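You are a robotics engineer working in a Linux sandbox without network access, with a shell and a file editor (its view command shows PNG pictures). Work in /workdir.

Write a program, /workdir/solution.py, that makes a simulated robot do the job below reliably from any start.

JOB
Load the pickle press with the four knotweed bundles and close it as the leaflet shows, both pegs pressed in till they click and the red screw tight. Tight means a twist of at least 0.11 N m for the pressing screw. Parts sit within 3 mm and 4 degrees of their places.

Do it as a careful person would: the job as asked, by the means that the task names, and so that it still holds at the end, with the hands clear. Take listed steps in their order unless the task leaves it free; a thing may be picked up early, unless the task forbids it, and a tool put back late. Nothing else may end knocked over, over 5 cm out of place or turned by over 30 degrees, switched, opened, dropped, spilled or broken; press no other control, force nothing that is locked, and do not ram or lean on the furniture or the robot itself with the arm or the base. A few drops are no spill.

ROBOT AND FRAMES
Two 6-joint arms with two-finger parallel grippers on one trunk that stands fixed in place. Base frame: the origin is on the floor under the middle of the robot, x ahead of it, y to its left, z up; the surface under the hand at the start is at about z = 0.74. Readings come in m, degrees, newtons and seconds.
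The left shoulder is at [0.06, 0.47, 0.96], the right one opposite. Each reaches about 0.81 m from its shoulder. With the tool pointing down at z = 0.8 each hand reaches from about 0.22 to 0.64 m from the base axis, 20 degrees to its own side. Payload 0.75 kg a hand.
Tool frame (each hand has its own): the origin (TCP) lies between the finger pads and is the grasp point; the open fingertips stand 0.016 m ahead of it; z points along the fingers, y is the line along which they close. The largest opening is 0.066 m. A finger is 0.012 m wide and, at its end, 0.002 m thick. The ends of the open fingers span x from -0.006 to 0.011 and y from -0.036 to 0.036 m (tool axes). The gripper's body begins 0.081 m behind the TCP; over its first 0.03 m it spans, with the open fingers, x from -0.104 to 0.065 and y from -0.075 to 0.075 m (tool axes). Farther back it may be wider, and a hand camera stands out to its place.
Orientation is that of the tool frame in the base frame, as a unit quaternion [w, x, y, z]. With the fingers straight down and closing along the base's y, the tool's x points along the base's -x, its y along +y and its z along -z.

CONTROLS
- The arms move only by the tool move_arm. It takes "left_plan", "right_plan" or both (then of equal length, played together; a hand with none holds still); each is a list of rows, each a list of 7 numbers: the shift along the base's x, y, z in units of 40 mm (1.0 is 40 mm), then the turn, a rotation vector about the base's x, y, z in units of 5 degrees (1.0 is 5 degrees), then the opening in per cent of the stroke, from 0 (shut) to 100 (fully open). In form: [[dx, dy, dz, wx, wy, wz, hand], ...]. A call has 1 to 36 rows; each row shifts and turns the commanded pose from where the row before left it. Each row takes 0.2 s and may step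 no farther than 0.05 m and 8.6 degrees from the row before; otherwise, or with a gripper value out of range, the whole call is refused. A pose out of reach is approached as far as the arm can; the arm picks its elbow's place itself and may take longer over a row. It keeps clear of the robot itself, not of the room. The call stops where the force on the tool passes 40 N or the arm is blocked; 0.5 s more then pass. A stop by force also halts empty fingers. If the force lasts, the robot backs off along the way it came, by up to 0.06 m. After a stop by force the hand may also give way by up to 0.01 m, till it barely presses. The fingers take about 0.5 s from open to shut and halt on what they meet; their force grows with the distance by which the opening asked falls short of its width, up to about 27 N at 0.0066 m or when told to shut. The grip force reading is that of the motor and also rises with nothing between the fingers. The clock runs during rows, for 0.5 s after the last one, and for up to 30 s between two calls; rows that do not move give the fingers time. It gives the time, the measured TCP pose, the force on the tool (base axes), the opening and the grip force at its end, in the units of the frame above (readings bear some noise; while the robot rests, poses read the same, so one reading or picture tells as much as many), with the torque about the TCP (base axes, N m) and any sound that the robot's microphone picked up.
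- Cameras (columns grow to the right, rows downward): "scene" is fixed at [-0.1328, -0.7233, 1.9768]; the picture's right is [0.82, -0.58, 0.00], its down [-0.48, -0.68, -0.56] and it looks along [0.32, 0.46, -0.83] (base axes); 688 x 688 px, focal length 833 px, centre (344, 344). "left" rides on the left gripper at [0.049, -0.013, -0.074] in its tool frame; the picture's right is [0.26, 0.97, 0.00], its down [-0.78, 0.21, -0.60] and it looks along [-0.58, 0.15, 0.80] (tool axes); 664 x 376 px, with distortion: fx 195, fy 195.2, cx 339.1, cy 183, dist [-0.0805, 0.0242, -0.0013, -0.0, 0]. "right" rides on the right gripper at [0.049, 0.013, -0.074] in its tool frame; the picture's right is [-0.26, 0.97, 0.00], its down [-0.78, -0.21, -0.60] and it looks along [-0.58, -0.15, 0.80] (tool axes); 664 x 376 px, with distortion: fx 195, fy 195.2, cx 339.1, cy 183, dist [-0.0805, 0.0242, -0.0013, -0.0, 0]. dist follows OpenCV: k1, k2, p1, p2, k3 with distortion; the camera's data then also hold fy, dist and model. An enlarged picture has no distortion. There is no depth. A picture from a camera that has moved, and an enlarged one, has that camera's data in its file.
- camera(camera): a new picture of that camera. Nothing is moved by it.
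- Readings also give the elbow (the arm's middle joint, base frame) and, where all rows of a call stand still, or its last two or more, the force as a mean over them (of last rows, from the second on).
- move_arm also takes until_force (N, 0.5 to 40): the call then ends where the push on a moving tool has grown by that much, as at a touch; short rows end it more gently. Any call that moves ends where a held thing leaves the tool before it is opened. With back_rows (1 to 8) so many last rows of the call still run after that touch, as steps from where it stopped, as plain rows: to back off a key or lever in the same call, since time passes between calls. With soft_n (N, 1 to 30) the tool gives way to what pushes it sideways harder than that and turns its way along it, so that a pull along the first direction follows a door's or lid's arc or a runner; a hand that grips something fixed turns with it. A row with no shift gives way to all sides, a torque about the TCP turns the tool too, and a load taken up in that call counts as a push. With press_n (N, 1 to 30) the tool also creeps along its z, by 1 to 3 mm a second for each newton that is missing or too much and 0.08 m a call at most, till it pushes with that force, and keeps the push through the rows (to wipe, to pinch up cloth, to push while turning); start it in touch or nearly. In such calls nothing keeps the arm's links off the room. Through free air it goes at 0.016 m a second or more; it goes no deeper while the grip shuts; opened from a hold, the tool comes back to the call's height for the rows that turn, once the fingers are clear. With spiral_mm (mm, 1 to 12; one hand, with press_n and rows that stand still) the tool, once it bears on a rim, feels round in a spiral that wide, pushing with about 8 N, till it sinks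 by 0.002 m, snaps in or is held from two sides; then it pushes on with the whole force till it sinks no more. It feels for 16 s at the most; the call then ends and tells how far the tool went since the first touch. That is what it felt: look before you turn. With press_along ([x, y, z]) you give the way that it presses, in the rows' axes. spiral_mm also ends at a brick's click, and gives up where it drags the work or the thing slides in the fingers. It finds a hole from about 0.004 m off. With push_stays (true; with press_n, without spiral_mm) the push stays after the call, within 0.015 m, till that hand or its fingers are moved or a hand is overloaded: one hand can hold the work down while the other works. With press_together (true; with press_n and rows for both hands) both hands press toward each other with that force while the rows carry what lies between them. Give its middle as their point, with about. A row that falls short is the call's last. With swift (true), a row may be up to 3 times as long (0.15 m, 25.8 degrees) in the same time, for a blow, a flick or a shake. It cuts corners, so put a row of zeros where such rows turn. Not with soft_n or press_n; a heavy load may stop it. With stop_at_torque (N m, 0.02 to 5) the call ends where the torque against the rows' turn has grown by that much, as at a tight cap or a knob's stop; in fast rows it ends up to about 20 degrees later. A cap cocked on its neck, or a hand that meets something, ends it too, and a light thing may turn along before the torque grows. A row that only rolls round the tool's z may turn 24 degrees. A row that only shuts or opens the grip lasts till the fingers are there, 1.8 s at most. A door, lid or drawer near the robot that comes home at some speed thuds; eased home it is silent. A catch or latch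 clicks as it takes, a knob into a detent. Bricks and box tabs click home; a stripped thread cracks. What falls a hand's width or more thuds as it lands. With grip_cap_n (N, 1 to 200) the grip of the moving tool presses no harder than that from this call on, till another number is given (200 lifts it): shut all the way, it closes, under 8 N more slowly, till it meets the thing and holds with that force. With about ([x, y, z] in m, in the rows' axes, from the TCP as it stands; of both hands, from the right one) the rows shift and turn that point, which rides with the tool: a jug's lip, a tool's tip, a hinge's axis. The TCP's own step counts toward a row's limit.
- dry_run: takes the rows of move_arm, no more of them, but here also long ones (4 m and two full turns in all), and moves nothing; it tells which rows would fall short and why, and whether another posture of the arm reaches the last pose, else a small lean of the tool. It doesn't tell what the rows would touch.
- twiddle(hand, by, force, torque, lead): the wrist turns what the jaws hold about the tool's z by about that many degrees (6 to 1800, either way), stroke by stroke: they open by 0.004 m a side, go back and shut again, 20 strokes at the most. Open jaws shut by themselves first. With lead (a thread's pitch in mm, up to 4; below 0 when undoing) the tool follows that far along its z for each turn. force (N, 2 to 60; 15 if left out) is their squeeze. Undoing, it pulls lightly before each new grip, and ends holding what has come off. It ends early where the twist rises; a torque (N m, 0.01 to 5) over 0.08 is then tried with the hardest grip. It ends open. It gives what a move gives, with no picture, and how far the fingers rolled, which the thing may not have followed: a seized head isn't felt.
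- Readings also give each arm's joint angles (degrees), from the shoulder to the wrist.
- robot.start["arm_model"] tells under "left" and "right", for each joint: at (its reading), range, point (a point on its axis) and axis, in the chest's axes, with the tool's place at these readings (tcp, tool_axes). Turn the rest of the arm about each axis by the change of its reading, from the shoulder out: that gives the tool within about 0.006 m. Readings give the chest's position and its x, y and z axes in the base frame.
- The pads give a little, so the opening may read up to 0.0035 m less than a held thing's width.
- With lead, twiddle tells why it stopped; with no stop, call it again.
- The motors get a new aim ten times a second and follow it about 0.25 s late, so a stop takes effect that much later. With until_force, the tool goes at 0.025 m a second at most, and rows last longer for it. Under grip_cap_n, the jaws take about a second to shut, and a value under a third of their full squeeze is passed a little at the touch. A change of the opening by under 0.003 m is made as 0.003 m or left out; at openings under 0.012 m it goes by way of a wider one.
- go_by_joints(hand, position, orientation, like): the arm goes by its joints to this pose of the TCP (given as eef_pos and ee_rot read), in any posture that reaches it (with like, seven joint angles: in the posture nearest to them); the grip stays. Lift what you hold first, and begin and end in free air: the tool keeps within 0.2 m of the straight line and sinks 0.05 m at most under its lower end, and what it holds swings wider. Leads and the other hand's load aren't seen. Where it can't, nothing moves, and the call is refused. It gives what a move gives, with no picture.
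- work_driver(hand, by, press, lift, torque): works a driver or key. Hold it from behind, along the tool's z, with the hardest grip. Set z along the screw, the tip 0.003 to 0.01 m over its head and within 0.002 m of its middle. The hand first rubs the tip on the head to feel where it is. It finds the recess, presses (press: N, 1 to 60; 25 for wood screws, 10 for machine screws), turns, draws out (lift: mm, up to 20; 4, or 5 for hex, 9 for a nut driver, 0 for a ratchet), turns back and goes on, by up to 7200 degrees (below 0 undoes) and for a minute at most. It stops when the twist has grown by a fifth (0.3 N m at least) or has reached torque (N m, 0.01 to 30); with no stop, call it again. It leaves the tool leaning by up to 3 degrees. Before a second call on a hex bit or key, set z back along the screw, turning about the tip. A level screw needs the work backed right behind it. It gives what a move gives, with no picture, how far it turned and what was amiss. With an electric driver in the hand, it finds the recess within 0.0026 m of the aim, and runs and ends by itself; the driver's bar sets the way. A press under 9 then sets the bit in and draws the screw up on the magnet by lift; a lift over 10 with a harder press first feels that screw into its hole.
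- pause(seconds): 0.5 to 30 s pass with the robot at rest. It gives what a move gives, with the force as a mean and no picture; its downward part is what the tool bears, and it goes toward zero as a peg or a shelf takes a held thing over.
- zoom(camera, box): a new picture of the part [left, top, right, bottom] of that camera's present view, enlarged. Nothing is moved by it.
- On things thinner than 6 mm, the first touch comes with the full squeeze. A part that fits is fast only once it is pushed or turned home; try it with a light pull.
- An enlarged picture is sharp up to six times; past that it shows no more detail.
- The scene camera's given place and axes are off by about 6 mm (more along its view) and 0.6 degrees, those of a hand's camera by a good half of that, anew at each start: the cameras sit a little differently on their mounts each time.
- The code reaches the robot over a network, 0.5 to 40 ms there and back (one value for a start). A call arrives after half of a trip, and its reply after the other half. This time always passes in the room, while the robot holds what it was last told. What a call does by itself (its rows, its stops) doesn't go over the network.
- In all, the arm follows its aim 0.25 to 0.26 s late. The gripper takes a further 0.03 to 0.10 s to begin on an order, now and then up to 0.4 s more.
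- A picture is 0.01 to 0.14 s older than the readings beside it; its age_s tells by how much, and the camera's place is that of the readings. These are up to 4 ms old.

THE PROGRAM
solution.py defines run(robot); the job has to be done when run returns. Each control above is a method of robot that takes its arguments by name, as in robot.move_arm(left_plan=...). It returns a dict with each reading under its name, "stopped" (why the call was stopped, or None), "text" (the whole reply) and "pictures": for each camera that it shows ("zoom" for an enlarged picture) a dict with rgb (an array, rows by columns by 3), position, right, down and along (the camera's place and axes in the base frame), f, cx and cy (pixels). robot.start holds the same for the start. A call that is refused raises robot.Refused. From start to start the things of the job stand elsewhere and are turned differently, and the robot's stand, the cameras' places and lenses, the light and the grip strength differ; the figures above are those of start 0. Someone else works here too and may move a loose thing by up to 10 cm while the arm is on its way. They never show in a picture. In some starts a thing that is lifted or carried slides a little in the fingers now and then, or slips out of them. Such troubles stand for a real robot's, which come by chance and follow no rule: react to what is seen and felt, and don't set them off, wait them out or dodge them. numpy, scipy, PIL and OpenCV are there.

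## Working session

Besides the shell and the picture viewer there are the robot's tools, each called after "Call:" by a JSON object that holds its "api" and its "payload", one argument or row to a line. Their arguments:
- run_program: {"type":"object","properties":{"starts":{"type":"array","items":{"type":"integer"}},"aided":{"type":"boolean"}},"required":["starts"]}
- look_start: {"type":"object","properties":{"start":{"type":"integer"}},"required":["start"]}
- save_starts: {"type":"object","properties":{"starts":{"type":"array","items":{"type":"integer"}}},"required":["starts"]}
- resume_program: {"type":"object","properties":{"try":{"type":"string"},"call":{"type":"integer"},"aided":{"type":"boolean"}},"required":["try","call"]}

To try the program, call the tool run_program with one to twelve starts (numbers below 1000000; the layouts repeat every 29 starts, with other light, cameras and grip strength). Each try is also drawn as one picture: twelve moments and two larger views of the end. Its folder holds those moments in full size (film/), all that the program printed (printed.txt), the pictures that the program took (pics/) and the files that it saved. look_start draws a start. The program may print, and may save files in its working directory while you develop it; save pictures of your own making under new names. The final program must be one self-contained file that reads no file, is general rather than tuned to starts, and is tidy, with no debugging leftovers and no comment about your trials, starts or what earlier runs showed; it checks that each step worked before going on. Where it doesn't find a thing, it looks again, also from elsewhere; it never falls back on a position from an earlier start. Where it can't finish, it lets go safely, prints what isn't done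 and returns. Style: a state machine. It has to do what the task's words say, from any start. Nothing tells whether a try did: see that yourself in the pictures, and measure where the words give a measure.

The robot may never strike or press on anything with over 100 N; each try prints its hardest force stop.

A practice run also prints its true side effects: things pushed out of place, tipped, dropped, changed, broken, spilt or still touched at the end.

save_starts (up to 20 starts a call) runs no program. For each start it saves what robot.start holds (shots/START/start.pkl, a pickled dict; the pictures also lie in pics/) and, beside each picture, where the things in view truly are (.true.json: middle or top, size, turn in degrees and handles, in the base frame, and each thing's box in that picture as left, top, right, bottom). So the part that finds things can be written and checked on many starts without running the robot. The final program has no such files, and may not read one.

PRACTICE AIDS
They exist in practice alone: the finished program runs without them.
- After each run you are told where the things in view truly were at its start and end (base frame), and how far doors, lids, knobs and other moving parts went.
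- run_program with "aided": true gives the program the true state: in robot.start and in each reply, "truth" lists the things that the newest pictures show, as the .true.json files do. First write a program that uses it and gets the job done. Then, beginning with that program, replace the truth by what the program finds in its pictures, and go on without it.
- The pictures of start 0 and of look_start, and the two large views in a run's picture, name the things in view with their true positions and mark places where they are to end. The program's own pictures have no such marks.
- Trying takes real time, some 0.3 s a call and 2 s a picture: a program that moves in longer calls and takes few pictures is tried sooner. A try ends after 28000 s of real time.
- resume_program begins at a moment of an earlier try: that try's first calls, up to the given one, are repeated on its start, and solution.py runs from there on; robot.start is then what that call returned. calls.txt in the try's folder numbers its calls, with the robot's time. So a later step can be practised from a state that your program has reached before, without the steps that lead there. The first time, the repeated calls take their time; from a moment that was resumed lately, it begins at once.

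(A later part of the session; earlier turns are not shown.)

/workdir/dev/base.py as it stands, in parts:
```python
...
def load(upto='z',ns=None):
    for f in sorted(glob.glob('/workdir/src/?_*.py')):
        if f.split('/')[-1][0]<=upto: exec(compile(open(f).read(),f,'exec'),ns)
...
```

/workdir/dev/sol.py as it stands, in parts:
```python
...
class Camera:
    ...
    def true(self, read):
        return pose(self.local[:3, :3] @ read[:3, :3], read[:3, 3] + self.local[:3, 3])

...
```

```bash
cd /workdir; cat src/g_planner.py src/h_skills.py
```

```text
# ---------------------------------------------------------------- grasps and ways

DOWN = spin(Y, 180)


class Grasp:
    """A way to hold a shape: the tool's pose in the shape's frame, the width held and the opening to come with.

    The fingers pinch at spot (mm), back mm from their tips. They start out pointing down on the resting shape
    and closing along y; yaw turns them, roll tips them sideways and lean swings them about their closing line.
    cost tells how ill the grasp suits fitting the thing into the press.
    """

    def __init__(self, spot, back, width, opening, yaw=0, lean=0, roll=0, cost=0.0, rest=np.eye(4)):
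        self.tool = (pose(rest[:3, :3].T) @ shift(*spot) @ spin(UP, yaw) @ DOWN @ spin(X, roll) @ spin(Y, lean)
                     @ shift(-2.6, 0, back - 16))
        self.width, self.opening, self.cost = width * MM, opening * MM, cost
        self.yaw, self.lean, self.roll = yaw, lean, roll


def flat_grasps(spot, back, width, opening, yaws):
    return [Grasp(spot, back, width, opening, yaw, lean) for yaw in yaws for lean in range(-45, 46, 9)]


def knob_grasps(height, width):
    """On a round knob. With the fingers closing lengthwise the camera sees both ends of the tub."""
    return [Grasp((0, 0, height), 6, width, width + 18, yaw, lean, cost=1.5 * np.cos(np.radians(yaw)) ** 2)
            for yaw in range(0, 360, 30) for lean in range(-45, 46, 9)]


def bundle_grasps():
    """Across the middle, tipped sideways onto the flats; or upright, in the middle or off it."""
    grasps = []
    for yaw in (90, -90):
        for lean in range(-48, 49, 8):
            grasps += [Grasp((0, 0, 0), 5.5, 28.4, 35, yaw, lean, roll) for roll in (-23, 23)]
            grasps += [Grasp((0, y, 0), 5.5, 30, 42, yaw, lean) for y in (-31, 0, 31)]
    return grasps


def lying_grasps(spot, back, width, opening, yaw, leans=range(-48, 49, 8), rolls=(0,), fitting=False):
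    """On a lying peg or screw, both ways round. One for fitting leans over the head and has the camera on the stem."""
    return [Grasp(spot, back, width, opening, yaw + flip, lean * way, roll, rest=PEG.rest,
                  cost=((lean - 38) / 20) ** 2 if fitting and way == 1 and lean >= 16 else np.inf)
            for flip, way in ((0, 1), (180, -1)) for lean in leans for roll in rolls]


GRASPS = {
    TUB: [grasp for y in (-52, 52) for grasp in flat_grasps((0, y, 58), 12, 4, 26, (0, 180))],
    GRID: flat_grasps((0, 0, 19), 8, 12, 32, (90, -90)),
    PLATE: knob_grasps(14.5, 28),
    LID: knob_grasps(19.5, 38),
    BUNDLE: bundle_grasps(),
    PEG: (lying_grasps((0, 0, 0), 4, 20, 33, -90, rolls=(-18, 0, 18), fitting=True)
          + lying_grasps((0, 7.9, 0), 4, 30.8, 43, 0)
          + lying_grasps((0, 16, 0), 3.5, 8.9, 19, -90, range(-48, 1, 8))),
    SCREW: (lying_grasps((0, -0.6, 0), 5, 56, 66, -90, fitting=True)
            + lying_grasps((0, 15.3, 0), 5, 48.6, 62, 0)
            + lying_grasps((0, 24, 0), 5, 14.4, 27, -90, range(-48, 17, 8))
            + lying_grasps((21.5, -0.6, 0), 5, 15.8, 29, 0, range(0, 49, 8))
            + lying_grasps((-21.5, -0.6, 0), 5, 15.8, 29, 180, range(0, 49, 8))),
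}
RELEASE = 4 * MM


def lattice(piece, spacing):
    """Points on the surface of a piece with eight corners in the order that block gives them."""
    corners = piece.reshape(2, 2, 2, 3)
    counts = [int(norm(np.diff(corners, axis=axis)).max() / spacing) + 2 for axis in range(3)]
    shares = np.stack(np.meshgrid(*[np.linspace(0, 1, count) for count in counts]), -1).reshape(-1, 3)
    shares = shares[((shares == 0) | (shares == 1)).any(1)]
    weights = np.stack([1 - shares, shares], 1)
    return np.einsum("ni,nj,nk,ijkd->nd", weights[..., 0], weights[..., 1], weights[..., 2], corners)


HAND_POINTS = np.vstack([lattice(piece, 22 * MM) for piece in HAND_BODY])
BODY_MARGIN = 5 * MM


def finger_points(opening):
    pieces = [piece.reshape(2, 2, 2, 3).swapaxes(0, 2) for piece in fingers(opening, (0, 24))]
    coarse = [piece.reshape(2, 2, 2, 3) for piece in fingers(opening, (24, 56))] + finger_roots(opening)
    return np.vstack([lattice(piece, 6 * MM) for piece in pieces] + [lattice(piece, 12 * MM) for piece in coarse])


def shape_points(shape):
    return np.vstack([lattice(block(*box.T / MM), 15 * MM) for box in shape.boxes])


def stalk_distance(at, points):
    """Distance from points to a bundle."""
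    local = apply(inverse(at), points.reshape(-1, 3)).reshape(points.shape)
    across = np.max([abs(local[..., 0] * np.cos(a) + local[..., 2] * np.sin(a))
                     for a in np.radians((30, 90, 150))], axis=0)
    return np.maximum(np.maximum(across - 13.7 * MM, norm(local[..., ::2]) - 15 * MM), abs(local[..., 1]) - 45 * MM)


class Room:
    """What the hands have to keep clear of: the table and some shapes at their poses."""

    def __init__(self, obstacles):
        self.obstacles = obstacles

    def distance(self, points):
        """The least distance of each set of points (the last but one axis) from anything."""
        nearest = points[..., 2] - TABLE
        for shape, at in self.obstacles:
            close = norm(points - at[:3, 3]) < shape.radius + 0.04
            if close.any():
                found = (stalk_distance(at, points[close]) if shape is BUNDLE
                         else box_distance(at, shape.boxes, points[close]))
                nearest[close] = np.minimum(nearest[close], found)
        return nearest.min(-1)

    def clearance(self, tools, opening, load=None):
        """The least gap at each of some tool poses; load holds the points of a held thing in the tool frame."""
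        points = finger_points(opening) if load is None else np.vstack([finger_points(opening), load])
        return np.minimum(self.distance(apply(tools, points)), self.distance(apply(tools, HAND_POINTS)) - BODY_MARGIN)


def backed(tools, mm):
    return tools @ shift(z=-mm)


def raised(tools, mm):
    return moved(tools, UP * mm * MM)


def strain(hand, tools, lift=30):
    """How awkward some tool poses and the ways to them are for an arm; infinite where it cannot do them."""
    postures = hand.arm.postures(hand.as_read(np.stack([tools, backed(tools, 45), raised(tools, lift)])))
    slack = hand.arm.slack(postures).min(0)
    swing = np.nan_to_num(np.ptp(postures, axis=0).max(-1), nan=99)
    bend = np.nan_to_num(postures[..., 2].min(0))
    cost = (3 * np.exp(-np.maximum(slack, 0) / 8) + 8 * np.exp(-bend / 18)
            + (angle_between(tools[..., :3, 2], -UP) / 45) ** 2)
    return np.where((slack > 0) & (swing < 45), cost, np.inf)


def crowding(gaps):
    return np.where(gaps > -1.5 * MM, 2 * np.exp(-np.maximum(gaps, -2 * MM) / (2.5 * MM)), np.inf)


def pick_cost(room, tool, grasp):
    return crowding(room.clearance(np.array([backed(tool, mm) for mm in (0, 10, 25)]), grasp.opening).min())


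def place_cost(room, tool, grasp):
    held = room.clearance(np.array([raised(tool, mm) for mm in (0, 15, 35)]), grasp.width)
    freed = room.clearance(np.array([backed(tool, mm) for mm in (0, 12, 30)]), grasp.width + RELEASE)
    return crowding(min(held.min(), freed.min() + 1.5 * MM))


class Plan:
    """One hand takes a thing with a grasp and puts it at a goal pose."""

    def __init__(self, hand, grasp, goal, cost):
        self.hand, self.grasp, self.goal, self.cost = hand, grasp, goal, cost


def cheapest(bounds, extra, limit=400):
    """The index with the least sum of a cheap bound and a dear extra cost, and that sum."""
    best, least = None, np.inf
    for flat in np.argsort(bounds, axis=None)[:limit]:
        index = np.unravel_index(flat, bounds.shape)
        if not bounds[index] < least - 0.1:
            break
        cost = bounds[index] + extra(*index)
        if cost < least:
            best, least = index, cost
    return best, least


class Planner:
    """Weighs the ways to move a shape about a room. Tables of costs have a row per hand and a column per grasp."""

    def __init__(self, room, hands, shape):
        self.room, self.hands, self.grasps = room, hands, GRASPS[shape]
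        self.tools = np.array([grasp.tool for grasp in self.grasps])

    def strains(self, poses, lift=30):
        return np.array([strain(hand, poses[..., None, :, :] @ self.tools, lift) for hand in self.hands])

    def pick_cost(self, at, g):
        return pick_cost(self.room, at @ self.tools[g], self.grasps[g])

    def place_cost(self, at, g):
        return place_cost(self.room, at @ self.tools[g], self.grasps[g])

    def takes(self, at):
        """The costs of taking the shape from a pose."""
        costs = self.strains(at)
        for g in np.flatnonzero(np.isfinite(costs).any(0)):
            costs[:, g] += self.pick_cost(at, g)
        return costs

    def puts(self, goals, lift, surcharges):
        """The least costs of putting it at one of the goals, and which goal that is."""
        bounds = self.strains(goals, lift) + surcharges
        costs = np.full((len(self.hands), len(self.grasps)), np.inf)
        choices = np.zeros(costs.shape, int)
        for h, g in np.ndindex(costs.shape):
            index, costs[h, g] = cheapest(bounds[h, :, g], lambda goal: self.place_cost(goals[goal], g))
            choices[h, g] = index[0] if index else 0
        return costs, choices

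    def direct(self, takes, puts, goals):
        costs, choices = puts
        h, g = np.unravel_index((takes + costs).argmin(), costs.shape)
        return Plan(self.hands[h], self.grasps[g], goals[choices[h, g]], takes[h, g] + costs[h, g])

    def relay(self, takes, puts, stages, stranded):
        """The plan to set the shape down at a stage from which it goes on best, or else at the least stranded cost."""
        strains, legs = self.strains(stages), {}
        bounds = (strains + takes[:, None]).min((0, 2)) + np.minimum((strains + puts[0][:, None]).min((0, 2)), stranded)

        def excess(s):
            legs[s], first = cheapest(strains[:, s] + takes, lambda _, g: self.place_cost(stages[s], g), 12)
            second = cheapest(strains[:, s] + puts[0], lambda _, g: self.pick_cost(stages[s], g), 12)[1]
            return first + min(second, stranded[s]) - bounds[s]

        index, cost = cheapest(bounds, excess, 60)
        if index is None:
            return Plan(None, None, None, np.inf)
        h, g = legs[index[0]]
        return Plan(self.hands[h], self.grasps[g], stages[index[0]], cost)


def free_way(room, hand, target, load=None):
    """Postures that lead a hand to a target pose clear of everything, as low as that allows."""
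    arm = hand.arm
    start, goal = arm.goal, arm.postures(hand.as_read(target))
    if arm.slack(goal) < -5:
        raise Setback(f"the {arm.side} arm cannot reach there")
    ends = arm.poses(np.array([start, goal]))
    opening = max(arm.width, arm.opening)
    gaps = room.clearance(np.array([hand.true(end) for end in ends]), opening, load)
    inward = unit((arm.shoulder - ends[:, :3, 3]) * [1, 1, 0])
    for lift, pull in [(None, 0)] + [(lift, pull) for lift in (0, 0.025, 0.05, 0.09, 0.15) for pull in (0, 0.06, 0.14)]:
        corners = [start, goal]
        if lift is not None:
            rise = ends[:, 2, 3].max() + lift - ends[:, 2, 3]
            corners[1:1] = arm.postures(moved(ends, rise[:, None] * UP + pull * inward))
            if arm.slack(np.array(corners[1:3])).min() < -5:
                continue
        path = np.vstack([np.linspace(a, b, int((abs(b - a) * [3, 3, 2, 1, 1, 0.7]).max() / 7) + 2)
                          for a, b in zip(corners, corners[1:])])
        tools = arm.poses(path)
        needed = (gaps - 2 * MM + 0.25 * norm(tools[:, None, :3, 3] - ends[:, :3, 3])).min(1)
        needed = np.minimum(needed, 20 * MM if load is None else 30 * MM)
        if (room.clearance(np.array([hand.true(tool) for tool in tools]), opening, load) >= needed).all():
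            return corners[1:]
    raise Setback(f"the {arm.side} hand has no free way")


# ---------------------------------------------------------------- handling things

class Worker:
    """Finds, takes, carries and sets down the things on the table."""

    def __init__(self, robot, things):
        self.robot, self.things = robot, things
        self.hands = [Hand(robot, side) for side in ("left", "right")]
        self.scene = Camera(robot, "scene", camera_pose(robot.start["pictures"]["scene"]))
        self.eyes = Eyes([self.scene, *self.hands], things)
        self.map = self.eyes.map
        self.parked = set()

    def room(self, *ignored):
        """The room for planning with both arms folded away, and without some things."""
        fixed = [(ROBOT_BODY, np.eye(4))]
        if all(thing.known for thing in self.things if thing.shape in BOARDS):
            fixed.append((NEXT_TABLE, self.station()))
        return Room(fixed + [(thing.shape, thing.pose) for thing in self.things
                             if thing.known and thing not in ignored and not isinstance(thing.root, Hand)])

    def room_for(self, hand):
        """All that is in a hand's way just now."""
        other = self.other(hand)
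        room = self.room()
        room.obstacles.append((hand_shape(other.arm.width), other.pose))
        if other.load:
            room.obstacles.append((other.load.shape, other.load.pose))
        return room

    def other(self, hand):
        return self.hands[1 - self.hands.index(hand)]

    # -- moving

    def check(self, hand, got_through):
        """Make sure after a move that it was not stopped and that the load is still there."""
        load = hand.load
        if load and hand.arm.width < hand.grasp.width - 6 * MM - 0.1 * hand.grasp.width * (load.shape is not TUB):
            self.lose(hand)
            raise Setback(f"the {load.name} slipped out of the fingers")
        if not got_through:
            raise Setback(f"the {hand.name} arm was held back: {hand.arm.trouble}")

    def lose(self, hand):
        hand.load.carrier, hand.load.local, hand.load = None, None, None

    def travel(self, hand, target):
        load = hand.load and apply(hand.load.local, shape_points(hand.load.shape))
        self.parked.discard(hand)
        corners = free_way(self.room_for(hand), hand, target, load)
        self.check(hand, hand.arm.follow(corners + corners[-1:] * 2))

    def line(self, hand, target, **guards):
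        self.check(hand, hand.arm.line(hand.as_read(target), **guards))

    def settle(self, hand, start, target, **limits):
        hand.arm.settle(hand.as_read(start), hand.as_read(target), **limits)
        self.check(hand, True)

    def stroke(self, hand, start, target):
        self.check(hand, hand.arm.stroke(hand.as_read(start), hand.as_read(target)))

    def park(self, hand):
        """Fold an arm back, off the table and out of the scene camera's way."""
        if hand not in self.parked:
            inward = -np.sign(hand.arm.shoulder[1])
            rest = moved(spin(UP, 80 * inward) @ DOWN, hand.arm.shoulder + [0.03, 0.23 * inward, 0.04])
            self.travel(hand, hand.true(rest))
            self.parked.add(hand)

    def use(self, hand):
        for other in self.hands:
            if other is not hand:
                self.park(other)

    def outlook(self, hand, thing, near, toll=2.0):
        """A free pose about a working pose from which a hand sees a thing well; toll weighs its distance."""
        across = unit(near[:3, 1] * [1, 1, 0])
        offsets = np.array([up * UP + side * across + ahead * np.cross(UP, across) for up in (0, 0.03, 0.07, 0.12)
                            for side in (-0.1, -0.05, 0, 0.05, 0.1) for ahead in (-0.12, -0.08, -0.04, 0, 0.04, 0.08, 0.12)])
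        tools = moved(np.repeat(near[None], len(offsets), 0), offsets)
        load = hand.load and apply(hand.load.local, shape_points(hand.load.shape))
        fit = hand.arm.slack(hand.arm.postures(hand.as_read(tools))) > -2
        fit[fit] = self.room_for(hand).clearance(tools[fit], max(hand.arm.width, hand.arm.opening), load) > 6 * MM
        if not fit.any():
            raise Setback(f"the {hand.name} hand has nowhere to look from")
        return self.eyes.best_outlook(hand, thing, tools[fit], toll * norm(offsets[fit]))

    def watch(self, hand, point):
        """Bring a free hand's camera to bear on a point from its own side."""
        bearing = np.degrees(np.arctan2(*(point - hand.arm.shoulder)[1::-1]))
        options = [(abs(swing) / 30 + abs(slope - 40) / 15 + distance / 30,
                    moved(spin(UP, bearing + swing) @ spin(Y, slope + 15 - 90) @ DOWN, point)
                    @ spin(Y, -15) @ shift(z=-distance - 74) @ spin(Y, 15) @ shift(-49, 0, 74))
                   for swing in (-40, -20, 0, 20, 40) for slope in (30, 40, 50) for distance in (190, 220, 260)]
        costs, tools = (np.array(part) for part in zip(*options))
        costs[hand.arm.slack(hand.arm.postures(hand.as_read(tools))) < 0] = np.inf
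        costs[self.room_for(hand).clearance(tools, Arm.OPEN) < 0.035] = np.inf
        if np.isinf(costs.min()):
            raise Setback(f"the {hand.name} hand has nowhere to watch from")
        hand.arm.opening = Arm.OPEN
        self.travel(hand, tools[costs.argmin()])

    # -- finding

    def find(self, things):
        """Look for things: with the scene camera, then from the hands."""
        missing = [thing for thing in things if not thing.known]
        if not missing:
            return True
        for hand in self.hands:
            self.park(hand)
        return self.eyes.search(self.scene, missing)

    def look(self, hand, thing):
        """See a loose thing from where a hand is. If it is no longer in its place, look round for it."""
        if self.eyes.observe(hand, thing):
            return
        middle = thing.pose[:2, 3]
        thing.local = None
        self.eyes.search(hand, [thing], np.array([middle - 0.13, middle + 0.13]))
        raise Setback(f"the {thing.name} is not where it was")

    # -- taking and letting go

    def take(self, plan, thing):
        """Pick a thing up as planned, and see how it lies in the fingers."""
        hand, grasp = plan.hand, plan.grasp
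        self.use(hand)
        hand.arm.grip(grasp.opening)

        def tool(back):
            return backed(thing.pose @ grasp.tool, back)

        self.travel(hand, self.outlook(hand, thing, tool(70), 1.5))
        self.look(hand, thing)
        self.travel(hand, tool(45))
        self.settle(hand, tool(45), tool(28), within=2 * MM, tries=2)
        self.look(hand, thing)
        self.settle(hand, tool(32), tool(18), within=MM, tries=4)
        self.line(hand, tool(0))
        if norm(hand.arm.lag()) > 4 * MM:
            self.line(hand, tool(45))
            raise Setback(f"the fingers met something on the way to the {thing.name}")
        self.eyes.observe(hand, thing)
        seen = inverse(hand.pose) @ thing.pose
        width = hand.arm.grip(0)
        if not -4.5 * MM < width - grasp.width < 4 * MM or width < 0.5 * MM:
            hand.arm.grip(grasp.opening)
            self.line(hand, tool(45))
            self.map.loosen(thing, spread((8, 8, 1), (2, 2, 10)))
            raise Setback(f"the fingers did not close on the {thing.name} as they should")
        planned = inverse(grasp.tool)
        thing.carrier, thing.local = hand, nudged(planned, twist_to(planned, seen) * [1, 0, 1, 0, 1, 0])
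        hand.load, hand.grasp = thing, grasp
        self.line(hand, raised(hand.pose, 25))

    def station(self):
        """The frame on the table midway between the boards, with its y towards the bundle board."""
        left, right = (next(thing.pose[:3, 3] for thing in self.things if thing.shape is shape) for shape in BOARDS)
        return pose(align(Y, (left - right) * [1, 1, 0]), np.r_[(left + right)[:2] / 2, TABLE])

    def stages(self, thing):
        """Poses in which a thing would lie flat and free on the table or a board."""
        shape, room, found = thing.shape, self.room(thing), []
        body = shape_points(shape)
        for x in range(-130, 121, 42):
            for y in range(-480, 481, 48):
                for yaw in range(0, shape.period, 30):
                    at = self.station() @ shift(x, y) @ spin(UP, yaw) @ shape.rest
                    outline = apply(at, grown(body, 10 * MM))
                    heights = self.eyes.support(outline)
                    if np.ptp(heights) == 0 and apply(inverse(self.station()), outline)[:, 0].min() > -0.17:
                        found.append(moved(at, UP * (heights[0] - TABLE)))
        found = np.array(found)
        tops = apply(found, body)
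        tops[..., 2] = BOARD_TOP + 18 * MM
        return found[room.distance(tops) > 17 * MM]

    def set_down(self, hand, goal):
        """Lay the load down at a free place."""
        self.travel(hand, raised(goal @ hand.grasp.tool, 30))
        self.inspect_load(hand)
        target = goal @ inverse(hand.load.local)
        self.settle(hand, raised(target, 30), raised(target, 14), within=2 * MM, tries=2)
        self.lower(hand, target, (5, 1, -2))
        self.let_go(hand)

    def inspect_load(self, hand, play=0.25):
        self.check(hand, True)
        return self.eyes.inspect_load(hand, play)

    def lower(self, hand, target, heights, give=3.5):
        """Go down through some heights (mm) over a tool pose till something holds the hand up. Tells its height."""
        for height in heights:
            self.line(hand, raised(target, height))
            if -hand.arm.lag()[2] > give * MM:
                break
        return (hand.pose[2, 3] - target[2, 3]) / MM

    def let_go(self, hand, carrier=None):
        """Open the fingers, draw them back, and leave the load on the map, loose or with a carrier."""
        thing, tool = hand.load, hand.pose
        at = thing.pose
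        hand.load = None
        if carrier is None:
            self.map.enter(thing, at, spread((3, 3, 1.5), (2, 2, 4)), beside=hand)
        else:
            thing.carrier, thing.local = carrier, inverse(carrier.pose) @ at
        hand.arm.grip(hand.grasp.width + RELEASE)
        self.line(hand, backed(tool, 45))
```

```bash
cd /workdir; for f in hook build x1 x2 x5 x6 x8; do echo "#### $f"; cat dev/$f.py; done
```

```text
#### hook
"""development logging: wraps robot and some methods; exec'd in the solution's namespace"""
import os, time, pickle
np.set_printoptions(precision=2,suppress=True,linewidth=170)
class Dev:
    truth={}; keys=set(); n=0; calls=0; clock=0; log=None; keep=True; t0=time.time()
def say(*a):
    if Dev.log is None: Dev.log=open('dev.txt','w')
    print('[%d %.0f]'%(Dev.calls,Dev.clock),*a,file=Dev.log,flush=True)
KIND={'pickle press tub':TUB,'drain grid':GRID,'pressing plate':PLATE,'pickle press lid':LID,'knotweed bundle':BUNDLE,'locking peg':PEG,'pressing screw':SCREW,'knotweed bundle board':BUNDLE_BOARD,'pickle press board':PRESS_BOARD,'pickle press leaflet':LEAFLET}
def truth_pose(t):
    sh=KIND[t['name']]; R=spin(UP,t['yaw'])
    if t['tilt']>45 and sh is not BUNDLE: R=R@spin(X,t['tilt'])
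    T=moved(R,np.array(t['centre']))
    if sh is BUNDLE or (sh is PEG and t['tilt']>45): return T
    if sh is PEG: return T@shift(z=8)
    if sh is SCREW: return T@shift(z=15.5)
    return T@shift(z=-t['size'][2]*500)
def versus(shape,at):
    c=[truth_pose(t) for t in Dev.truth.get(shape,[])]
    if not c: return ''
    T=min(c,key=lambda T:norm(T[:3,3]-at[:3,3])); p=at@shift(z=-8) if shape is PEG and T[2,2]>.99 and at[2,2]<.5 else at
    return 'err %s yaw %.1f'%(((p[:3,3]-T[:3,3])*1000).round(1),(yaw_of(at)-yaw_of(T)+90)%180-90)
class Spy:
    def __init__(s,r): s.r=r; s.start=r.start; s.Refused=r.Refused; s.take(r.start)
    def take(s,r):
        Dev.clock=r.get('clock',Dev.clock); new={}
        for t in r.get('truth') or []:
            if t['name'] in KIND: new.setdefault(KIND[t['name']],[]).append(t)
        for k,v in new.items():
            old=[o for o in Dev.truth.get(k,[]) if all(norm(np.subtract(o['centre'],t['centre']))>.015 for t in v)]
            Dev.truth[k]=(v+old)[:{BUNDLE:4,PEG:2}.get(k,1)]
        if r.get('stopped'): say('STOP',r['stopped'])
        if 'out of reach' in r.get('text',''): say('REACH',[l for l in r['text'].split('\n') if 'out of reach' in l][0][-150:])
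        for k in r:
            if k not in Dev.keys and not any(x in k for x in ('times','allow','mean force','stopped in')): Dev.keys.add(k); Dev.calls and say('KEY',k,str(r[k])[:200])
        for l in r.get('text','').split('\n'):
            if any(x in l.lower() for x in ('sound','click','thud','crack','micro','hear')): say('SOUND',l[:200])
        return r
    def __getattr__(s,n):
        def f(**k):
            r=getattr(s.r,n)(**k); Dev.calls+=1; return s.take(r)
        return f
def snap(view,items,tag):
    im=view.rgb[...,::-1].copy()
    im[(view.hidden>0)&((np.add.outer(np.arange(im.shape[0]),np.arange(im.shape[1]))%12)==0)]=(160,60,0)
    for sh,T,col in items:
        P,n,hole=view.outline(sh,T,4)
        for x,y in np.round(view.pixels(P)).astype(int): im[y:y+2,x:x+1]=col
    os.makedirs('v',exist_ok=True); cv2.imwrite('v/%04d_%s.jpg'%(Dev.calls,tag.replace(' ','_')),im,[1,88])
def wrap_method(cls,name,after):
    old=getattr(cls,name)
    def new(self,*a,**k):
        r=old(self,*a,**k); after(self,r,*a,**k); return r
    setattr(cls,name,new)
def _m(self,fit,camera,thing,expected,prior,span,swing,*a,**k):
    if fit is None: return say(' measure',camera.name,thing.name,'not in view')
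    say(' measure %s %s span %.0f/%.0f match %.2f shown %.2f surp %.1f'%(camera.name,thing.name,span*1000,swing,fit.match,fit.shown,fit.surprise),(fit.twist*np.r_[[1000]*3,[57.3]*3]).round(1),versus(thing.shape,fit.pose))
    if Dev.keep: snap(fit.view,[(thing.shape,expected,(0,200,255)),(thing.shape,fit.pose,(0,0,255))],camera.name+'_'+thing.name)
wrap_method(Eyes,'measure',_m)
wrap_method(Eyes,'confirm',lambda s,r,cam,t,at: say('confirm',t.name,r,at[:3,3].round(3)))
wrap_method(Eyes,'candidates',lambda s,r,*a: say('cands',np.array([x[0] for x in r[:8]]),'t %.0f'%(time.time()-Dev.t0)))
wrap_method(Hand,'calibrate',lambda s,r: say('calib',s.name,r,(twist_to(s.rated_mount,s.mount)*np.r_[[1000]*3,[57.3]*3]).round(2)))
_SH={n:v for n,v in list(globals().items()) if isinstance(v,Shape)}
def checkpoint(obj,tag):
    class P(pickle.Pickler):
        def persistent_id(s,o):
            if isinstance(o,Spy): return 'robot'
            if isinstance(o,Shape): return [n for n,v in _SH.items() if v is o][0]
    with open('ck_%s_%d.pkl'%(tag,Dev.calls),'wb') as f: P(f).dump((obj,Dev.calls,Dev.truth))
def restore(robot,path):
    class U(pickle.Unpickler):
        def persistent_load(s,p): return robot if p=='robot' else _SH[p]
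    obj,Dev.calls,Dev.truth=U(open(path,'rb')).load(); return obj
def rel(tub,t):
    T=inverse(tub.pose)@t.pose
    return '%s yaw %.1f tilt %.1f'%((T[:3,3]*1000).round(1),(yaw_of(T)+90)%180-90,angle_between(T[:3,2],UP))
def _tw(a,b): return (twist_to(a,b)*np.r_[[1000]*3,[57.3]*3]).round(1)
wrap_method(Arm,'grip',lambda s,r,o: say('grip',s.side,'%.1f -> %.1f'%(o*1000,r*1000),s.reply[s.side+'_grasp_force']))
wrap_method(Worker,'line',lambda s,r,h,t,**k: say('line',h.name,h.pose[:3,3].round(4)*1000,'lag',(h.arm.lag()*1000).round(1),'F',h.arm.force,'w %.1f'%(h.arm.width*1000)))
wrap_method(Worker,'stroke',lambda s,r,h,*a,**k: say('stroke',h.name,'lag',(h.arm.lag()*1000).round(1),'F',h.arm.force))
wrap_method(Worker,'settle',lambda s,r,h,*a,**k: say('settle',h.name,'lag',(h.arm.lag()*1000).round(1),'trim',h.arm.trim.round(1)))
wrap_method(Worker,'travel',lambda s,r,h,t: say('travel',h.name,t[:3,3].round(3),'q',h.arm.posture.round(),'bias',_tw(np.eye(4),h.local)))
wrap_method(Worker,'take',lambda s,r,p,t: say('TOOK',t.name,p.hand.name,'yaw lean roll',p.grasp.yaw,p.grasp.lean,p.grasp.roll,'cost %.1f'%p.cost))
wrap_method(Worker,'inspect_load',lambda s,r,h,*a: say('inhand',r,_tw(inverse(h.grasp.tool),h.load.local)))
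def photo(w,name,at,r=.12,tag='photo'):
    cam=w.scene if name=='scene' else [h for h in w.hands if h.name==name][0]
    b=cam.box_around(at+block(1000*r,1000*r,500*r))
    if b is not None: snap(cam.view(b),[],tag)
def all_things():
    return [Thing(n,s) for n,s in [('leaflet',LEAFLET),('bboard',BUNDLE_BOARD),('pboard',PRESS_BOARD),('tub',TUB),('lid',LID),('grid',GRID),('plate',PLATE),('screw',SCREW)]+[('bundle%d'%i,BUNDLE) for i in range(4)]+[('peg%d'%i,PEG) for i in range(2)]]

def _il(self,r,h,play):
    if Dev.keep: snap(Dev.lastview,[(h.load.shape,h.load.pose,(0,0,255))],'held_'+h.load.name)
def _pic(self,r,*a): Dev.lastview=r
wrap_method(Eyes,'picture',_pic); wrap_method(Eyes,'inspect_load',_il)

def _pp(self,r,h,t,p):
    f=self.lastfit; say(' pinpoint %s match %.2f surp %.1f'%(r,f.match,f.surprise),(f.twist*np.r_[[1000]*3,[57.3]*3]).round(1))
    if Dev.keep: snap(f.view,[(t.shape,f.pose,(0,0,255))],'pin')
wrap_method(Eyes,'pinpoint',_pp)
#### build
import glob,sys
src=''.join(open(f).read() for f in sorted(glob.glob('/workdir/src/?_*.py')))
if 'final' in sys.argv: open('/workdir/solution.py','w').write(src)
else:
    open('/workdir/dev/sol.py','w').write(src+'\n\n'+open('/workdir/dev/hook.py').read())
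    exp=[a for a in sys.argv[1:] if a.endswith('.py')]
    open('/workdir/solution.py','w').write("import sys; sys.path.insert(0,'/workdir/dev')\nfrom sol import *\n"+(open(exp[0]).read() if exp else 'run=dev_run\n'))
#### x1
def run(robot):
    robot=Spy(robot); T=all_things(); w=Worker(robot,T); N={t.name:t for t in T}
    for h in w.hands: h.calibrate()
    print(w.find(T)); checkpoint(w,'found')
    tub=N['tub']; room=w.room(tub)
    y=(N['bboard'].pose[1,3]+N['pboard'].pose[1,3])/2; x=N['bboard'].pose[0,3]-.03
    goals=np.array([moved(spin(UP,a),[x,y,TABLE]) for a in(20,200)])
    p=plan_move(room,w.hands,TUB,pick_costs(room,w.hands,TUB,tub.pose),goals)
    w.take(p,tub); h=p.hand; w.inspect_load(h); photo(w,'scene',tub.pose[:3,3])
    tgt=p.goal@inverse(tub.local); w.travel(h,raised(tgt,25)); w.inspect_load(h); tgt=p.goal@inverse(tub.local)
    say(w.lower(h,tgt,[12,4,0,-3])); w.let_go(h)
    w.travel(h,w.outlook(h,tub,h.pose)); w.look(h,tub); checkpoint(w,'tub')
    g=N['grid']; room=w.room(g); seats=np.array([shift(z=1)@spin(UP,a) for a in(0,180)])
    p=plan_move(room,w.hands,GRID,pick_costs(room,w.hands,GRID,g.pose),tub.pose@seats,75); h=p.hand; seat=inverse(tub.pose)@p.goal
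    w.take(p,g); w.inspect_load(h)
    tgt=lambda mm=0: raised(tub.pose@seat@inverse(g.local),mm)
    w.travel(h,w.outlook(h,tub,tgt(76))); w.inspect_load(h); w.look(h,tub)
    w.travel(h,tgt(84)); w.settle(h,tgt(84),tgt(70),tries=2); w.inspect_load(h); say(w.eyes.observe(h,tub))
    w.settle(h,tgt(82),tgt(68)); w.stroke(h,tgt(72),tgt(56))
    say(w.lower(h,tgt(),[44,32,20,10,4,0,-3])); w.let_go(h,tub)
    w.travel(h,w.outlook(h,tub,h.pose)); w.look(h,tub); w.eyes.inspect(h,g,(2,2,2),(1,1,2),tub.pose); say(g.local[:3,3]*1000,yaw_of(g.local)); checkpoint(w,'grid')
#### x2
def insert(w,t,seat0,entry,drops=(0,)):
    tub=w.N['tub']; room=w.room(t)
    seats=np.array([shift(z=d)@seat0@spin(UP,a) for d in drops for a in (0,180)])
    sur=np.array([g.cost for g in GRASPS[t.shape]])+np.repeat(drops,2)[:,None]*.12
    p=plan_move(room,w.hands,t.shape,pick_costs(room,w.hands,t.shape,t.pose),tub.pose@seats,entry+20,sur)
    if p is None: say('NO PLAN',t.name); return False
    h=p.hand; seat=inverse(tub.pose)@p.goal; drop=(seat[2,3]-seat0[2,3])*1000; entry-=drop; say('drop %.0f'%drop,inverse(p.grasp.tool)[:3,3].round(3))
    w.take(p,t); w.inspect_load(h,.7)
    tgt=lambda mm=0: raised(tub.pose@seat@inverse(t.local),mm)
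    w.travel(h,w.outlook(h,tub,tgt(entry+12))); w.inspect_load(h); w.look(h,tub)
    w.travel(h,tgt(entry+20)); w.settle(h,tgt(entry+20),tgt(entry+6),tries=1); say(w.eyes.observe(h,tub))
    w.settle(h,tgt(entry+20),tgt(entry+6))
    say(w.lower(h,tgt(),[x for x in (40,20,10,4) if x<entry]+([0] if drop>0 else [0,-3,-6]),2.5)); say('held',rel(tub,t)); photo(w,h.name,t.pose[:3,3],.1); photo(w,'scene',t.pose[:3,3],.1)
    w.let_go(h,tub); t.local[2,3]=seat0[2,3]
    w.travel(h,w.outlook(h,t,h.pose)); say(w.eyes.observe(h,tub))
    w.eyes.inspect(h,t,((2,2,.7),(1,1,2)),((3,3,3),(3,3,4)),tub.pose); say('PLACED',t.name,rel(tub,t))
    return True
def run(robot):
    robot=Spy(robot); w=restore(robot,'/workdir/runs/017_start4/ck_grid_95.pkl'); w.N=N={t.name:t for t in w.things}; N['grid'].local[2,3]=.004
    left=[N['bundle%d'%i] for i in (3,1,0,2)]
    for x in (60.5,-60.5,23,-23):
        for t in left:
            if insert(w,t,shift(x,0,21.7),60,(3,6,9,14)): left.remove(t); break
    h=w.hands[0]; tub=N['tub']; w.travel(h,w.outlook(h,tub,raised(h.pose,30))); w.eyes.observe(h,tub)
    for t in w.things:
        if t.carrier is tub: w.eyes.inspect(h,t,((2,2,.7),(1,1,2)),((3,3,3),(3,3,4)),tub.pose); say('FINAL',t.name,rel(tub,t))
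    checkpoint(w,'bundles')
    insert(w,N['plate'],shift(z=35.4),31); checkpoint(w,'plate')
#### x5
def short(r): return [l[:330] for l in r['text'].split('\n') if not l.startswith(('left','right','chest','clock'))]
def feel(w,h,force,radius):
    a=h.arm; a._play([a._row(a.commanded)]*2,press_n=force,spiral_mm=radius,press_along=list(-h.local[2,:3])); a.resync()
    say('FEEL',short(a.reply),'F',a.force)
def true(*shapes): say('TRUE',[(x['centre'],x['yaw'],x['tilt']) for s in shapes for x in Dev.truth[s]])
def run(robot):
    robot=Spy(robot); w=restore(robot,'/workdir/runs/021_start4/ck_plate_274.pkl'); N=w.N; w.eyes.cameras=[w.scene,*w.hands]
    t=lid=N['lid']; tub=N['tub']; room=w.room(t); entry=6
    seats=np.array([shift(z=60.6)@spin(UP,a) for a in (0,180)])
    p=plan_move(room,w.hands,t.shape,pick_costs(room,w.hands,t.shape,t.pose),tub.pose@seats,entry+30,np.array([g.cost for g in GRASPS[t.shape]]))
    h=p.hand; seat=inverse(tub.pose)@p.goal; o=w.other(h)
    at=t.pose
    for _ in range(3):
        try: w.take(p,t); break
        except Setback as e:
            say('SETBACK',e); w.map.enter(t,at,spread((8,8,1),(1,1,8))); w.line(h,raised(h.pose,30))
    w.inspect_load(h,.7)
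    errs=[(0,0,0),(0,0,0),(0,0,0)]
    w.watch(o,apply(tub.pose,UP*.07))
    for ex,ey,ea in errs:
        w.map.loosen(tub,spread((8,8,0),(0,0,4))); w.look(o,tub)
        E=shift(ex,ey)@spin(UP,ea)
        def P(z): return tub.pose@seat@E@shift(z=z)@inverse(t.local)
        w.travel(h,P(36)); w.inspect_load(h); w.eyes.observe(o,t)
        w.settle(h,P(30),P(16),within=MM,tries=2); w.inspect_load(h); w.eyes.observe(o,t); w.settle(h,P(30),P(16),within=MM,tries=3)
        w.line(h,P(5)); say('held',rel(tub,t))
        for _ in range(3):
            feel(w,h,8,4); w.inspect_load(h); say('held',rel(tub,t)); true(LID,TUB)
            top=apply(inverse(tub.pose)@t.pose,block(79,49,(0,0)))[:,2].max()*1000-60.6; say('top %.1f'%top)
            if top<2.7: break
        if not ex and top<2.7: break
        w.line(h,raised(h.pose,35)); w.travel(h,moved(h.pose,.13*unit((h.arm.shoulder-h.pose[:3,3])*[1,1,0])))
    w.let_go(h,tub); lid.local=seat
    w.map.loosen(tub,spread((6,6,0),(0,0,3))); w.look(o,lid); checkpoint(w,"lid")
    for t,x in ((N['peg0'],96),(N['peg0'],-96)):
        seats=np.array([shift(x,0,60.5+11+7.5+6)@spin(UP,a) for a in range(0,360,15)])
        room=w.room(t)
        p=plan_move(room,w.hands,PEG,pick_costs(room,w.hands,PEG,t.pose),tub.pose@seats,30,np.array([g.cost for g in GRASPS[PEG]]))
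        if p is None: say('NO PLAN',t.name,t.pose[:3,:].round(2)); continue
        h=p.hand; seat=shift(z=-6)@inverse(tub.pose)@p.goal
        w.take(p,t); w.inspect_load(h,.7)
        tgt=lambda mm=0: raised(tub.pose@seat@inverse(t.local),mm)
        w.travel(h,w.outlook(h,lid,tgt(45))); w.inspect_load(h); w.look(h,lid)
        w.travel(h,tgt(36)); w.settle(h,tgt(36),tgt(23),tries=2); w.inspect_load(h); w.eyes.observe(h,lid)
        w.settle(h,tgt(34),tgt(20))
        for z in (15,11,7,3,0):
            w.line(h,tgt(z)); say('held',rel(tub,t))
        photo(w,h.name,t.pose[:3,3],.03); photo(w,'scene',t.pose[:3,3],.06); true(PEG,TUB)
        feel(w,h,8,3); w.inspect_load(h); say('held',rel(tub,t)); true(PEG,TUB)
        w.let_go(h,tub); photo(w,'scene',t.pose[:3,3],.06); true(PEG,TUB)
        checkpoint(w,'pegheld')
        return
#### x6
def short(r): return [l[:330] for l in r['text'].split('\n') if not l.startswith(('left','right','chest','clock'))]
def feel(w,h,force,radius):
    a=h.arm; a._play([a._row(a.commanded)]*2,press_n=force,spiral_mm=radius,press_along=list(-h.local[2,:3]))
    say('FEEL',a.trouble,'F',a.force)
def true(*shapes): say('TRUE',[(x['centre'],x['yaw'],x['tilt']) for s in shapes for x in Dev.truth[s]])
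def fetch(w,t,seats,lift):
    tub=w.N['tub']
    for _ in range(3):
        t0=time.time(); P=Planner(w.room(t),w.hands,t.shape); takes=P.takes(t.pose); goals=tub.pose@seats
        puts=P.puts(goals,lift,np.array([g.cost for g in P.grasps])); p=P.direct(takes,puts,goals); say('direct',p.cost,time.time()-t0,takes.min(1),puts[0].min(1))
        if p.cost<9: break
        st=w.stages(t); r=P.relay(takes,puts,st,30+50*norm(st[:,:2,3]-tub.pose[:2,3])); say('relay',r.cost,len(st),time.time()-t0,r.goal)
        if r.cost+1>p.cost: break
        w.take(r,t); w.inspect_load(r.hand,.7); w.set_down(r.hand,r.goal); true(t.shape)
    w.take(p,t); w.inspect_load(p.hand,.7)
    return p
def run(robot):
    robot=Spy(robot); w=restore(robot,'/workdir/runs/039_start4/ck_pegin_382.pkl'); N=w.N
    lid=N['lid']; tub=N['tub']; h=w.hands[1]; peg=N['peg0']
    T=moved(spin(UP,60)@DOWN,peg.pose[:3,3]+UP*.0235)@shift(x=-2.6); h.arm.grip(0.002)
    w.travel(h,raised(T,30)); w.look(h,lid); T=moved(spin(UP,60)@DOWN,peg.pose[:3,3]+UP*.0235)@shift(x=-2.6)
    w.settle(h,raised(T,25),raised(T,10))
    for z in (0,-6,-12): w.line(h,raised(T,z)); true(PEG,TUB)
    w.line(h,raised(T,30)); true(PEG,TUB)
    t=N['screw']
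    seats=np.array([shift(0,0,86.5+39.6-3)@spin(UP,a) for a in range(0,360,15)])
    p=fetch(w,t,seats,30)
    checkpoint((w,p.hand,p.goal),'took')
    plug(w,p.hand,inverse(tub.pose)@p.goal,39.6,86.5)
    h=p.hand; checkpoint(w,'screwheld'); true(SCREW,TUB)
    base=h.pose
    for z in (3,):
        w.line(h,raised(base,-z)); say('held',rel(tub,t)); true(SCREW,TUB)
    photo(w,h.name,t.pose[:3,3],.04); w.inspect_load(h); h.arm.resync()
    w.let_go(h,tub); photo(w,'scene',t.pose[:3,3],.06); true(SCREW,TUB)
    checkpoint(w,'screwin')
def plug(w,h,seat,stem,deck):
    lid=w.N['lid']; tub=w.N['tub']; t=h.load; seat=seat.copy(); seat[2,3]=(deck+stem)*MM
    tgt=lambda mm=0: tub.pose@seat@shift(z=mm)@inverse(t.local)
    tip=lambda: apply(inverse(tub.pose@seat)@t.pose,-stem*MM*UP)/MM+stem*UP
    hole=lambda: apply(tub.pose@seat,-stem*MM*UP)
    w.travel(h,w.outlook(h,lid,tgt(35))); w.inspect_load(h); w.look(h,lid)
    w.travel(h,tgt(24)); w.settle(h,tgt(24),tgt(10),tries=2); w.eyes.observe(h,lid)
    for attempt in range(4):
        for _ in range(4):
            w.settle(h,tgt(18),tgt(5),tries=2); w.inspect_load(h); w.eyes.pinpoint(h,lid,hole()); say('tip',tip())
            if norm(tip()[:2])<.6: break
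        d=w.lower(h,tgt(),(0,-3,-6,-9,-12,-15,-18),2.5); say('depth',d,'tip',tip())
        if d<-3.5: return
        w.inspect_load(h); w.eyes.pinpoint(h,lid,hole()); ray=unit(hole()-(h.pose@h.mount)[:3,3]); s=-tip()[2]/ray[2]
        say('tip',tip(),'slide',s,ray); t.local=inverse(h.pose)@moved(t.pose,np.clip(s,-4,4)*MM*ray); say('tip',tip())
#### x8
def true(*shapes): say('TRUE',[(x['centre'],x['yaw'],x['tilt']) for s in shapes for x in Dev.truth[s]])
def run(robot):
    robot=Spy(robot); w=restore(robot,'/workdir/runs/040_start4/ck_screwin_465.pkl'); N=w.N
    lid=N['lid']; tub=N['tub']; h=w.hands[0]; a=h.arm; t=N['screw']; t.local[:2,3]=0
    w.use(h); a.grip(.066)
    tools=[t.pose@shift(z=.6)@spin(UP,y)@DOWN@shift(-2.6,0,-9) for y in (90,-90)]
    say([a.postures(h.as_read(T)) for T in tools])
    G=inverse(t.pose)@min(tools,key=lambda T:abs(a.postures(h.as_read(T))[5]+90))
    w.travel(h,w.outlook(h,lid,raised(t.pose@G,50))); w.look(h,lid)
    w.travel(h,raised(t.pose@G,40)); w.settle(h,raised(t.pose@G,40),raised(t.pose@G,22)); w.look(h,lid)
    w.eyes.inspect(h,t,((.5,.5,1),(1,1,3)),((2,2,3),(3,3,6)),); say(rel(tub,t))
    w.settle(h,raised(t.pose@G,36),raised(t.pose@G,20)); w.line(h,t.pose@G)
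    checkpoint((w,G),'onscrew')
    for k in range(9):
        a.grip(0); say('M0',a.moment,a.force,a.posture)
        base=a.poses(a.goal); axis=base@shift(x=2.6)
        for i in range(1,5):
            T=axis@spin(UP,45*i)@shift(-2.6,0,i*.5)
            ok=a.follow(a.straight(a.poses(a.goal),T)[:-3],stop_at_torque=.2); say(k,i,ok,'M',a.moment,'F',a.force,'lag',(a.lag()*1000).round(1),(a.goal-a.posture).round(1))
            if not ok: break
        photo(w,'scene',t.pose[:3,3],.12); true(SCREW,TUB,PLATE)
        a.grip(.066)
        if not ok: break
        checkpoint((w,G),'turned')
        a.follow([a.goal-[0,0,0,0,0,184]]); w.line(h,h.true(base@shift(z=2)))
    w.line(h,raised(h.pose,50))
```

View /workdir/start0/pics/000_scene.png

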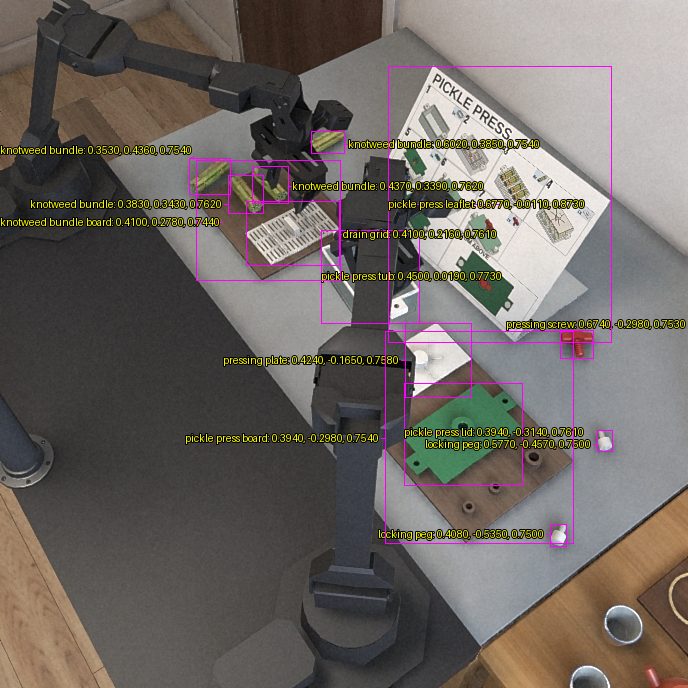

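```bash
cd /workdir; ls runs | tail -50 | tr '\n' ' '; echo; cat dev/t14.py; cat dev/t9.py; cat dev/truths.py; ls shots/0 shots/0/pics; python3 -c "
import json;d=json.load(open('shots/0/pics/000_scene.true.json'));print(type(d)); 
for t in (d if isinstance(d,list) else d.get('things',d)): print({k:v for k,v in t.items() if k!='box'})" | cut -c1-260
```

```text
003_start8 004_start8 005_start8 006_start29 007_start11 008_start11 009_start15 009_start18 009_start4 010_start14 011_start4 012_start4 013_start4 014_start4 015_start4 016_start1 017_start4 018_start4 019_start4 020_start4 021_start4 022_start4 023_start4 024_start4 025_start4 026_start4 027_start4 028_start4 029_start4 030_start4 031_start4 032_start4 033_start4 034_start4 035_start4 036_start4 037_start4 038_start4 039_start4 040_start4 041_start4 
from t9 import *
w=sol.restore(None,'/workdir/runs/021_start4/ck_plate_274.pkl'); h=w.hands[0]; P=pics('021_start4'); ims=[]
print([l for l in open('/workdir/runs/021_start4/dev.txt') if 'TOOK' in l or 'drop' in l])
def view(c): j=load_view(P[c]); return View.of(j,h.mount)
def same(a,b):
    s=a.focal/b.focal; M=np.column_stack([s*np.eye(2),a.centre-s*b.centre]); return cv2.warpAffine(b.rgb,M,tuple(a.size),flags=cv2.INTER_AREA)
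def detail(rgb):
    l=np.log(rgb.astype(np.float32)+12); l=cv2.GaussianBlur(l,(0,0),1.5); d=cv2.Sobel(l,-1,1,0)*AX[0]+cv2.Sobel(l,-1,0,1)*AX[1]; return np.tanh(np.dstack([d@GREEN*4,d@WHITE]))
import re
gs=[tuple(map(int,re.findall(r'roll (-?\d+) (-?\d+) (-?\d+)',l)[0])) for l in open('/workdir/runs/021_start4/dev.txt') if 'TOOK b' in l]
offs=[np.array(re.findall(r'-?\d\.\d*',l.split('[')[2]),float) for l in open('/workdir/runs/021_start4/dev.txt') if 'drop' in l]
for cs,g,o in zip(((109,111,122),(141,143,154),(176,178,193),(213,215,228)),gs,offs):
    G=min([x for x in GRASPS[BUNDLE] if (x.yaw,x.lean,x.roll)==g],key=lambda x:norm(inverse(x.tool)[:3,3]-o)); T=inverse(G.tool)
    a=view(cs[0]); a.hide(fingers(.027,margin=1.5)+finger_roots(.027),np.eye(4))
    m=(cv2.erode(a.cover(BUNDLE.solids,T),np.ones((9,9),np.uint8))>0)&(a.hidden==0)
    AX=unit(np.diff(a.project(apply(T,[-.02*Y,.02*Y])),axis=0)[0]); out=[]; row=[a.rgb]
    for c in cs[1:]:
        b=same(a,view(c)); row.append(b); mm=m&(b.sum(2)>0)
        for dx in (0,2,4,8,12):
            x,y=detail(a.rgb)[mm].ravel(),np.roll(detail(b),dx,0)[mm].ravel(); out.append(np.corrcoef(x,y)[0,1])
    print(cs,g,m.sum(),np.round(out,2),a.focal)
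    for r in row:
        r=r[...,::-1].copy(); cv2.drawContours(r,cv2.findContours(m.astype(np.uint8),1,1)[0],-1,(0,0,255)); ims.append(r[:,130:530])
mont(ims,6,.62)
import sys,glob,json; sys.path.insert(0,'/workdir/dev')
from sol import *
import sol
def load_view(f):
    j=json.load(open(f[:-4]+'.json')); j['rgb']=cv2.imread(f)[...,::-1].copy(); return j
def pics(run):
    zs=[int(l.split()[0]) for l in open(f'/workdir/runs/{run}/calls.txt') if 'zoom' in l]
    fs=sorted(glob.glob(f'/workdir/runs/{run}/pics/*zoom.png'),key=lambda f:int(f.split('/')[-1].split('_')[0])); return dict(zip(zs[::-1],fs[::-1]))
def hand_view(h,f):
    j=load_view(f); h.read=camera_pose(j)@inverse(h.rated_mount); return View.of(j,h.pose@h.mount)
def draw(v,items,im=None,col=(0,0,255)):
    im=v.rgb[...,::-1].copy() if im is None else im
    for sh,T in items:
        for x,y in np.round(v.pixels(v.outline(sh,T,4)[0])).astype(int): im[y:y+2,x:x+1]=col
    return im
import json
def th(s):
    o={}
    for c in('scene','left','right'):
        d=json.load(open(f'/workdir/shots/{s}/pics/000_{c}.true.json'))
        if isinstance(d,dict): d=d['things']
        for t in d: o[(t['name'],tuple(t['centre']))]=t
    return list(o.values())
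shots/0:
pics
start.pkl

shots/0/pics:
000_left.json
000_left.png
000_left.true.json
000_right.json
000_right.png
000_right.true.json
000_scene.json
000_scene.png
000_scene.true.json
<class 'dict'>
{'name': 'pickle press tub', 'centre': [0.45, 0.019, 0.773], 'size': [0.216, 0.108, 0.066], 'yaw': -97.0, 'tilt': 0, 'foot_top_z': [0.74, 0.806]}
{'name': 'drain grid', 'centre': [0.41, 0.216, 0.761], 'size': [0.156, 0.096, 0.026], 'yaw': 0.0, 'tilt': 0, 'foot_top_z': [0.748, 0.774]}
{'name': 'knotweed bundle', 'centre': [0.353, 0.436, 0.754], 'size': [0.03, 0.088, 0.027], 'yaw': 104.0, 'tilt': 0, 'foot_top_z': [0.74, 0.767]}
{'name': 'knotweed bundle', 'centre': [0.383, 0.343, 0.762], 'size': [0.03, 0.088, 0.027], 'yaw': -2.0, 'tilt': 0, 'foot_top_z': [0.748, 0.775]}
{'name': 'knotweed bundle', 'centre': [0.437, 0.339, 0.762], 'size': [0.03, 0.088, 0.027], 'yaw': 1.0, 'tilt': 0, 'foot_top_z': [0.748, 0.775]}
{'name': 'knotweed bundle', 'centre': [0.602, 0.385, 0.754], 'size': [0.03, 0.088, 0.027], 'yaw': -86.0, 'tilt': 0, 'foot_top_z': [0.74, 0.767]}
{'name': 'pressing plate', 'centre': [0.424, -0.165, 0.758], 'size': [0.156, 0.096, 0.021], 'yaw': 1.0, 'tilt': 0, 'foot_top_z': [0.748, 0.769]}
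{'name': 'pickle press lid', 'centre': [0.394, -0.314, 0.761], 'size': [0.216, 0.108, 0.027], 'yaw': 1.0, 'tilt': 0, 'foot_top_z': [0.748, 0.775]}
{'name': 'locking peg', 'centre': [0.408, -0.535, 0.75], 'size': [0.02, 0.02, 0.031], 'yaw': -67.0, 'tilt': 90, 'foot_top_z': [0.738, 0.762]}
{'name': 'locking peg', 'centre': [0.577, -0.457, 0.75], 'size': [0.02, 0.02, 0.031], 'yaw': 62.0, 'tilt': 90, 'foot_top_z': [0.74, 0.76]}
{'name': 'pressing screw', 'centre': [0.674, -0.298, 0.753], 'size': [0.056, 0.026, 0.049], 'yaw': 145.0, 'tilt': 90, 'foot_top_z': [0.74, 0.766]}
{'name': 'knotweed bundle board', 'centre': [0.41, 0.278, 0.744], 'size': [0.25, 0.22, 0.008], 'yaw': -90.0, 'tilt': 0, 'foot_top_z': [0.74, 0.748]}
{'name': 'pickle press board', 'centre': [0.394, -0.298, 0.754], 'size': [0.32, 0.23, 0.028], 'yaw': -89.0, 'tilt': 0, 'foot_top_z': [0.74, 0.768]}
{'name': 'pickle press leaflet', 'centre': [0.677, -0.011, 0.873], 'size': [0.42, 0.193, 0.265], 'yaw': -87.0, 'tilt': 0, 'foot_top_z': [0.74, 1.005]}
```

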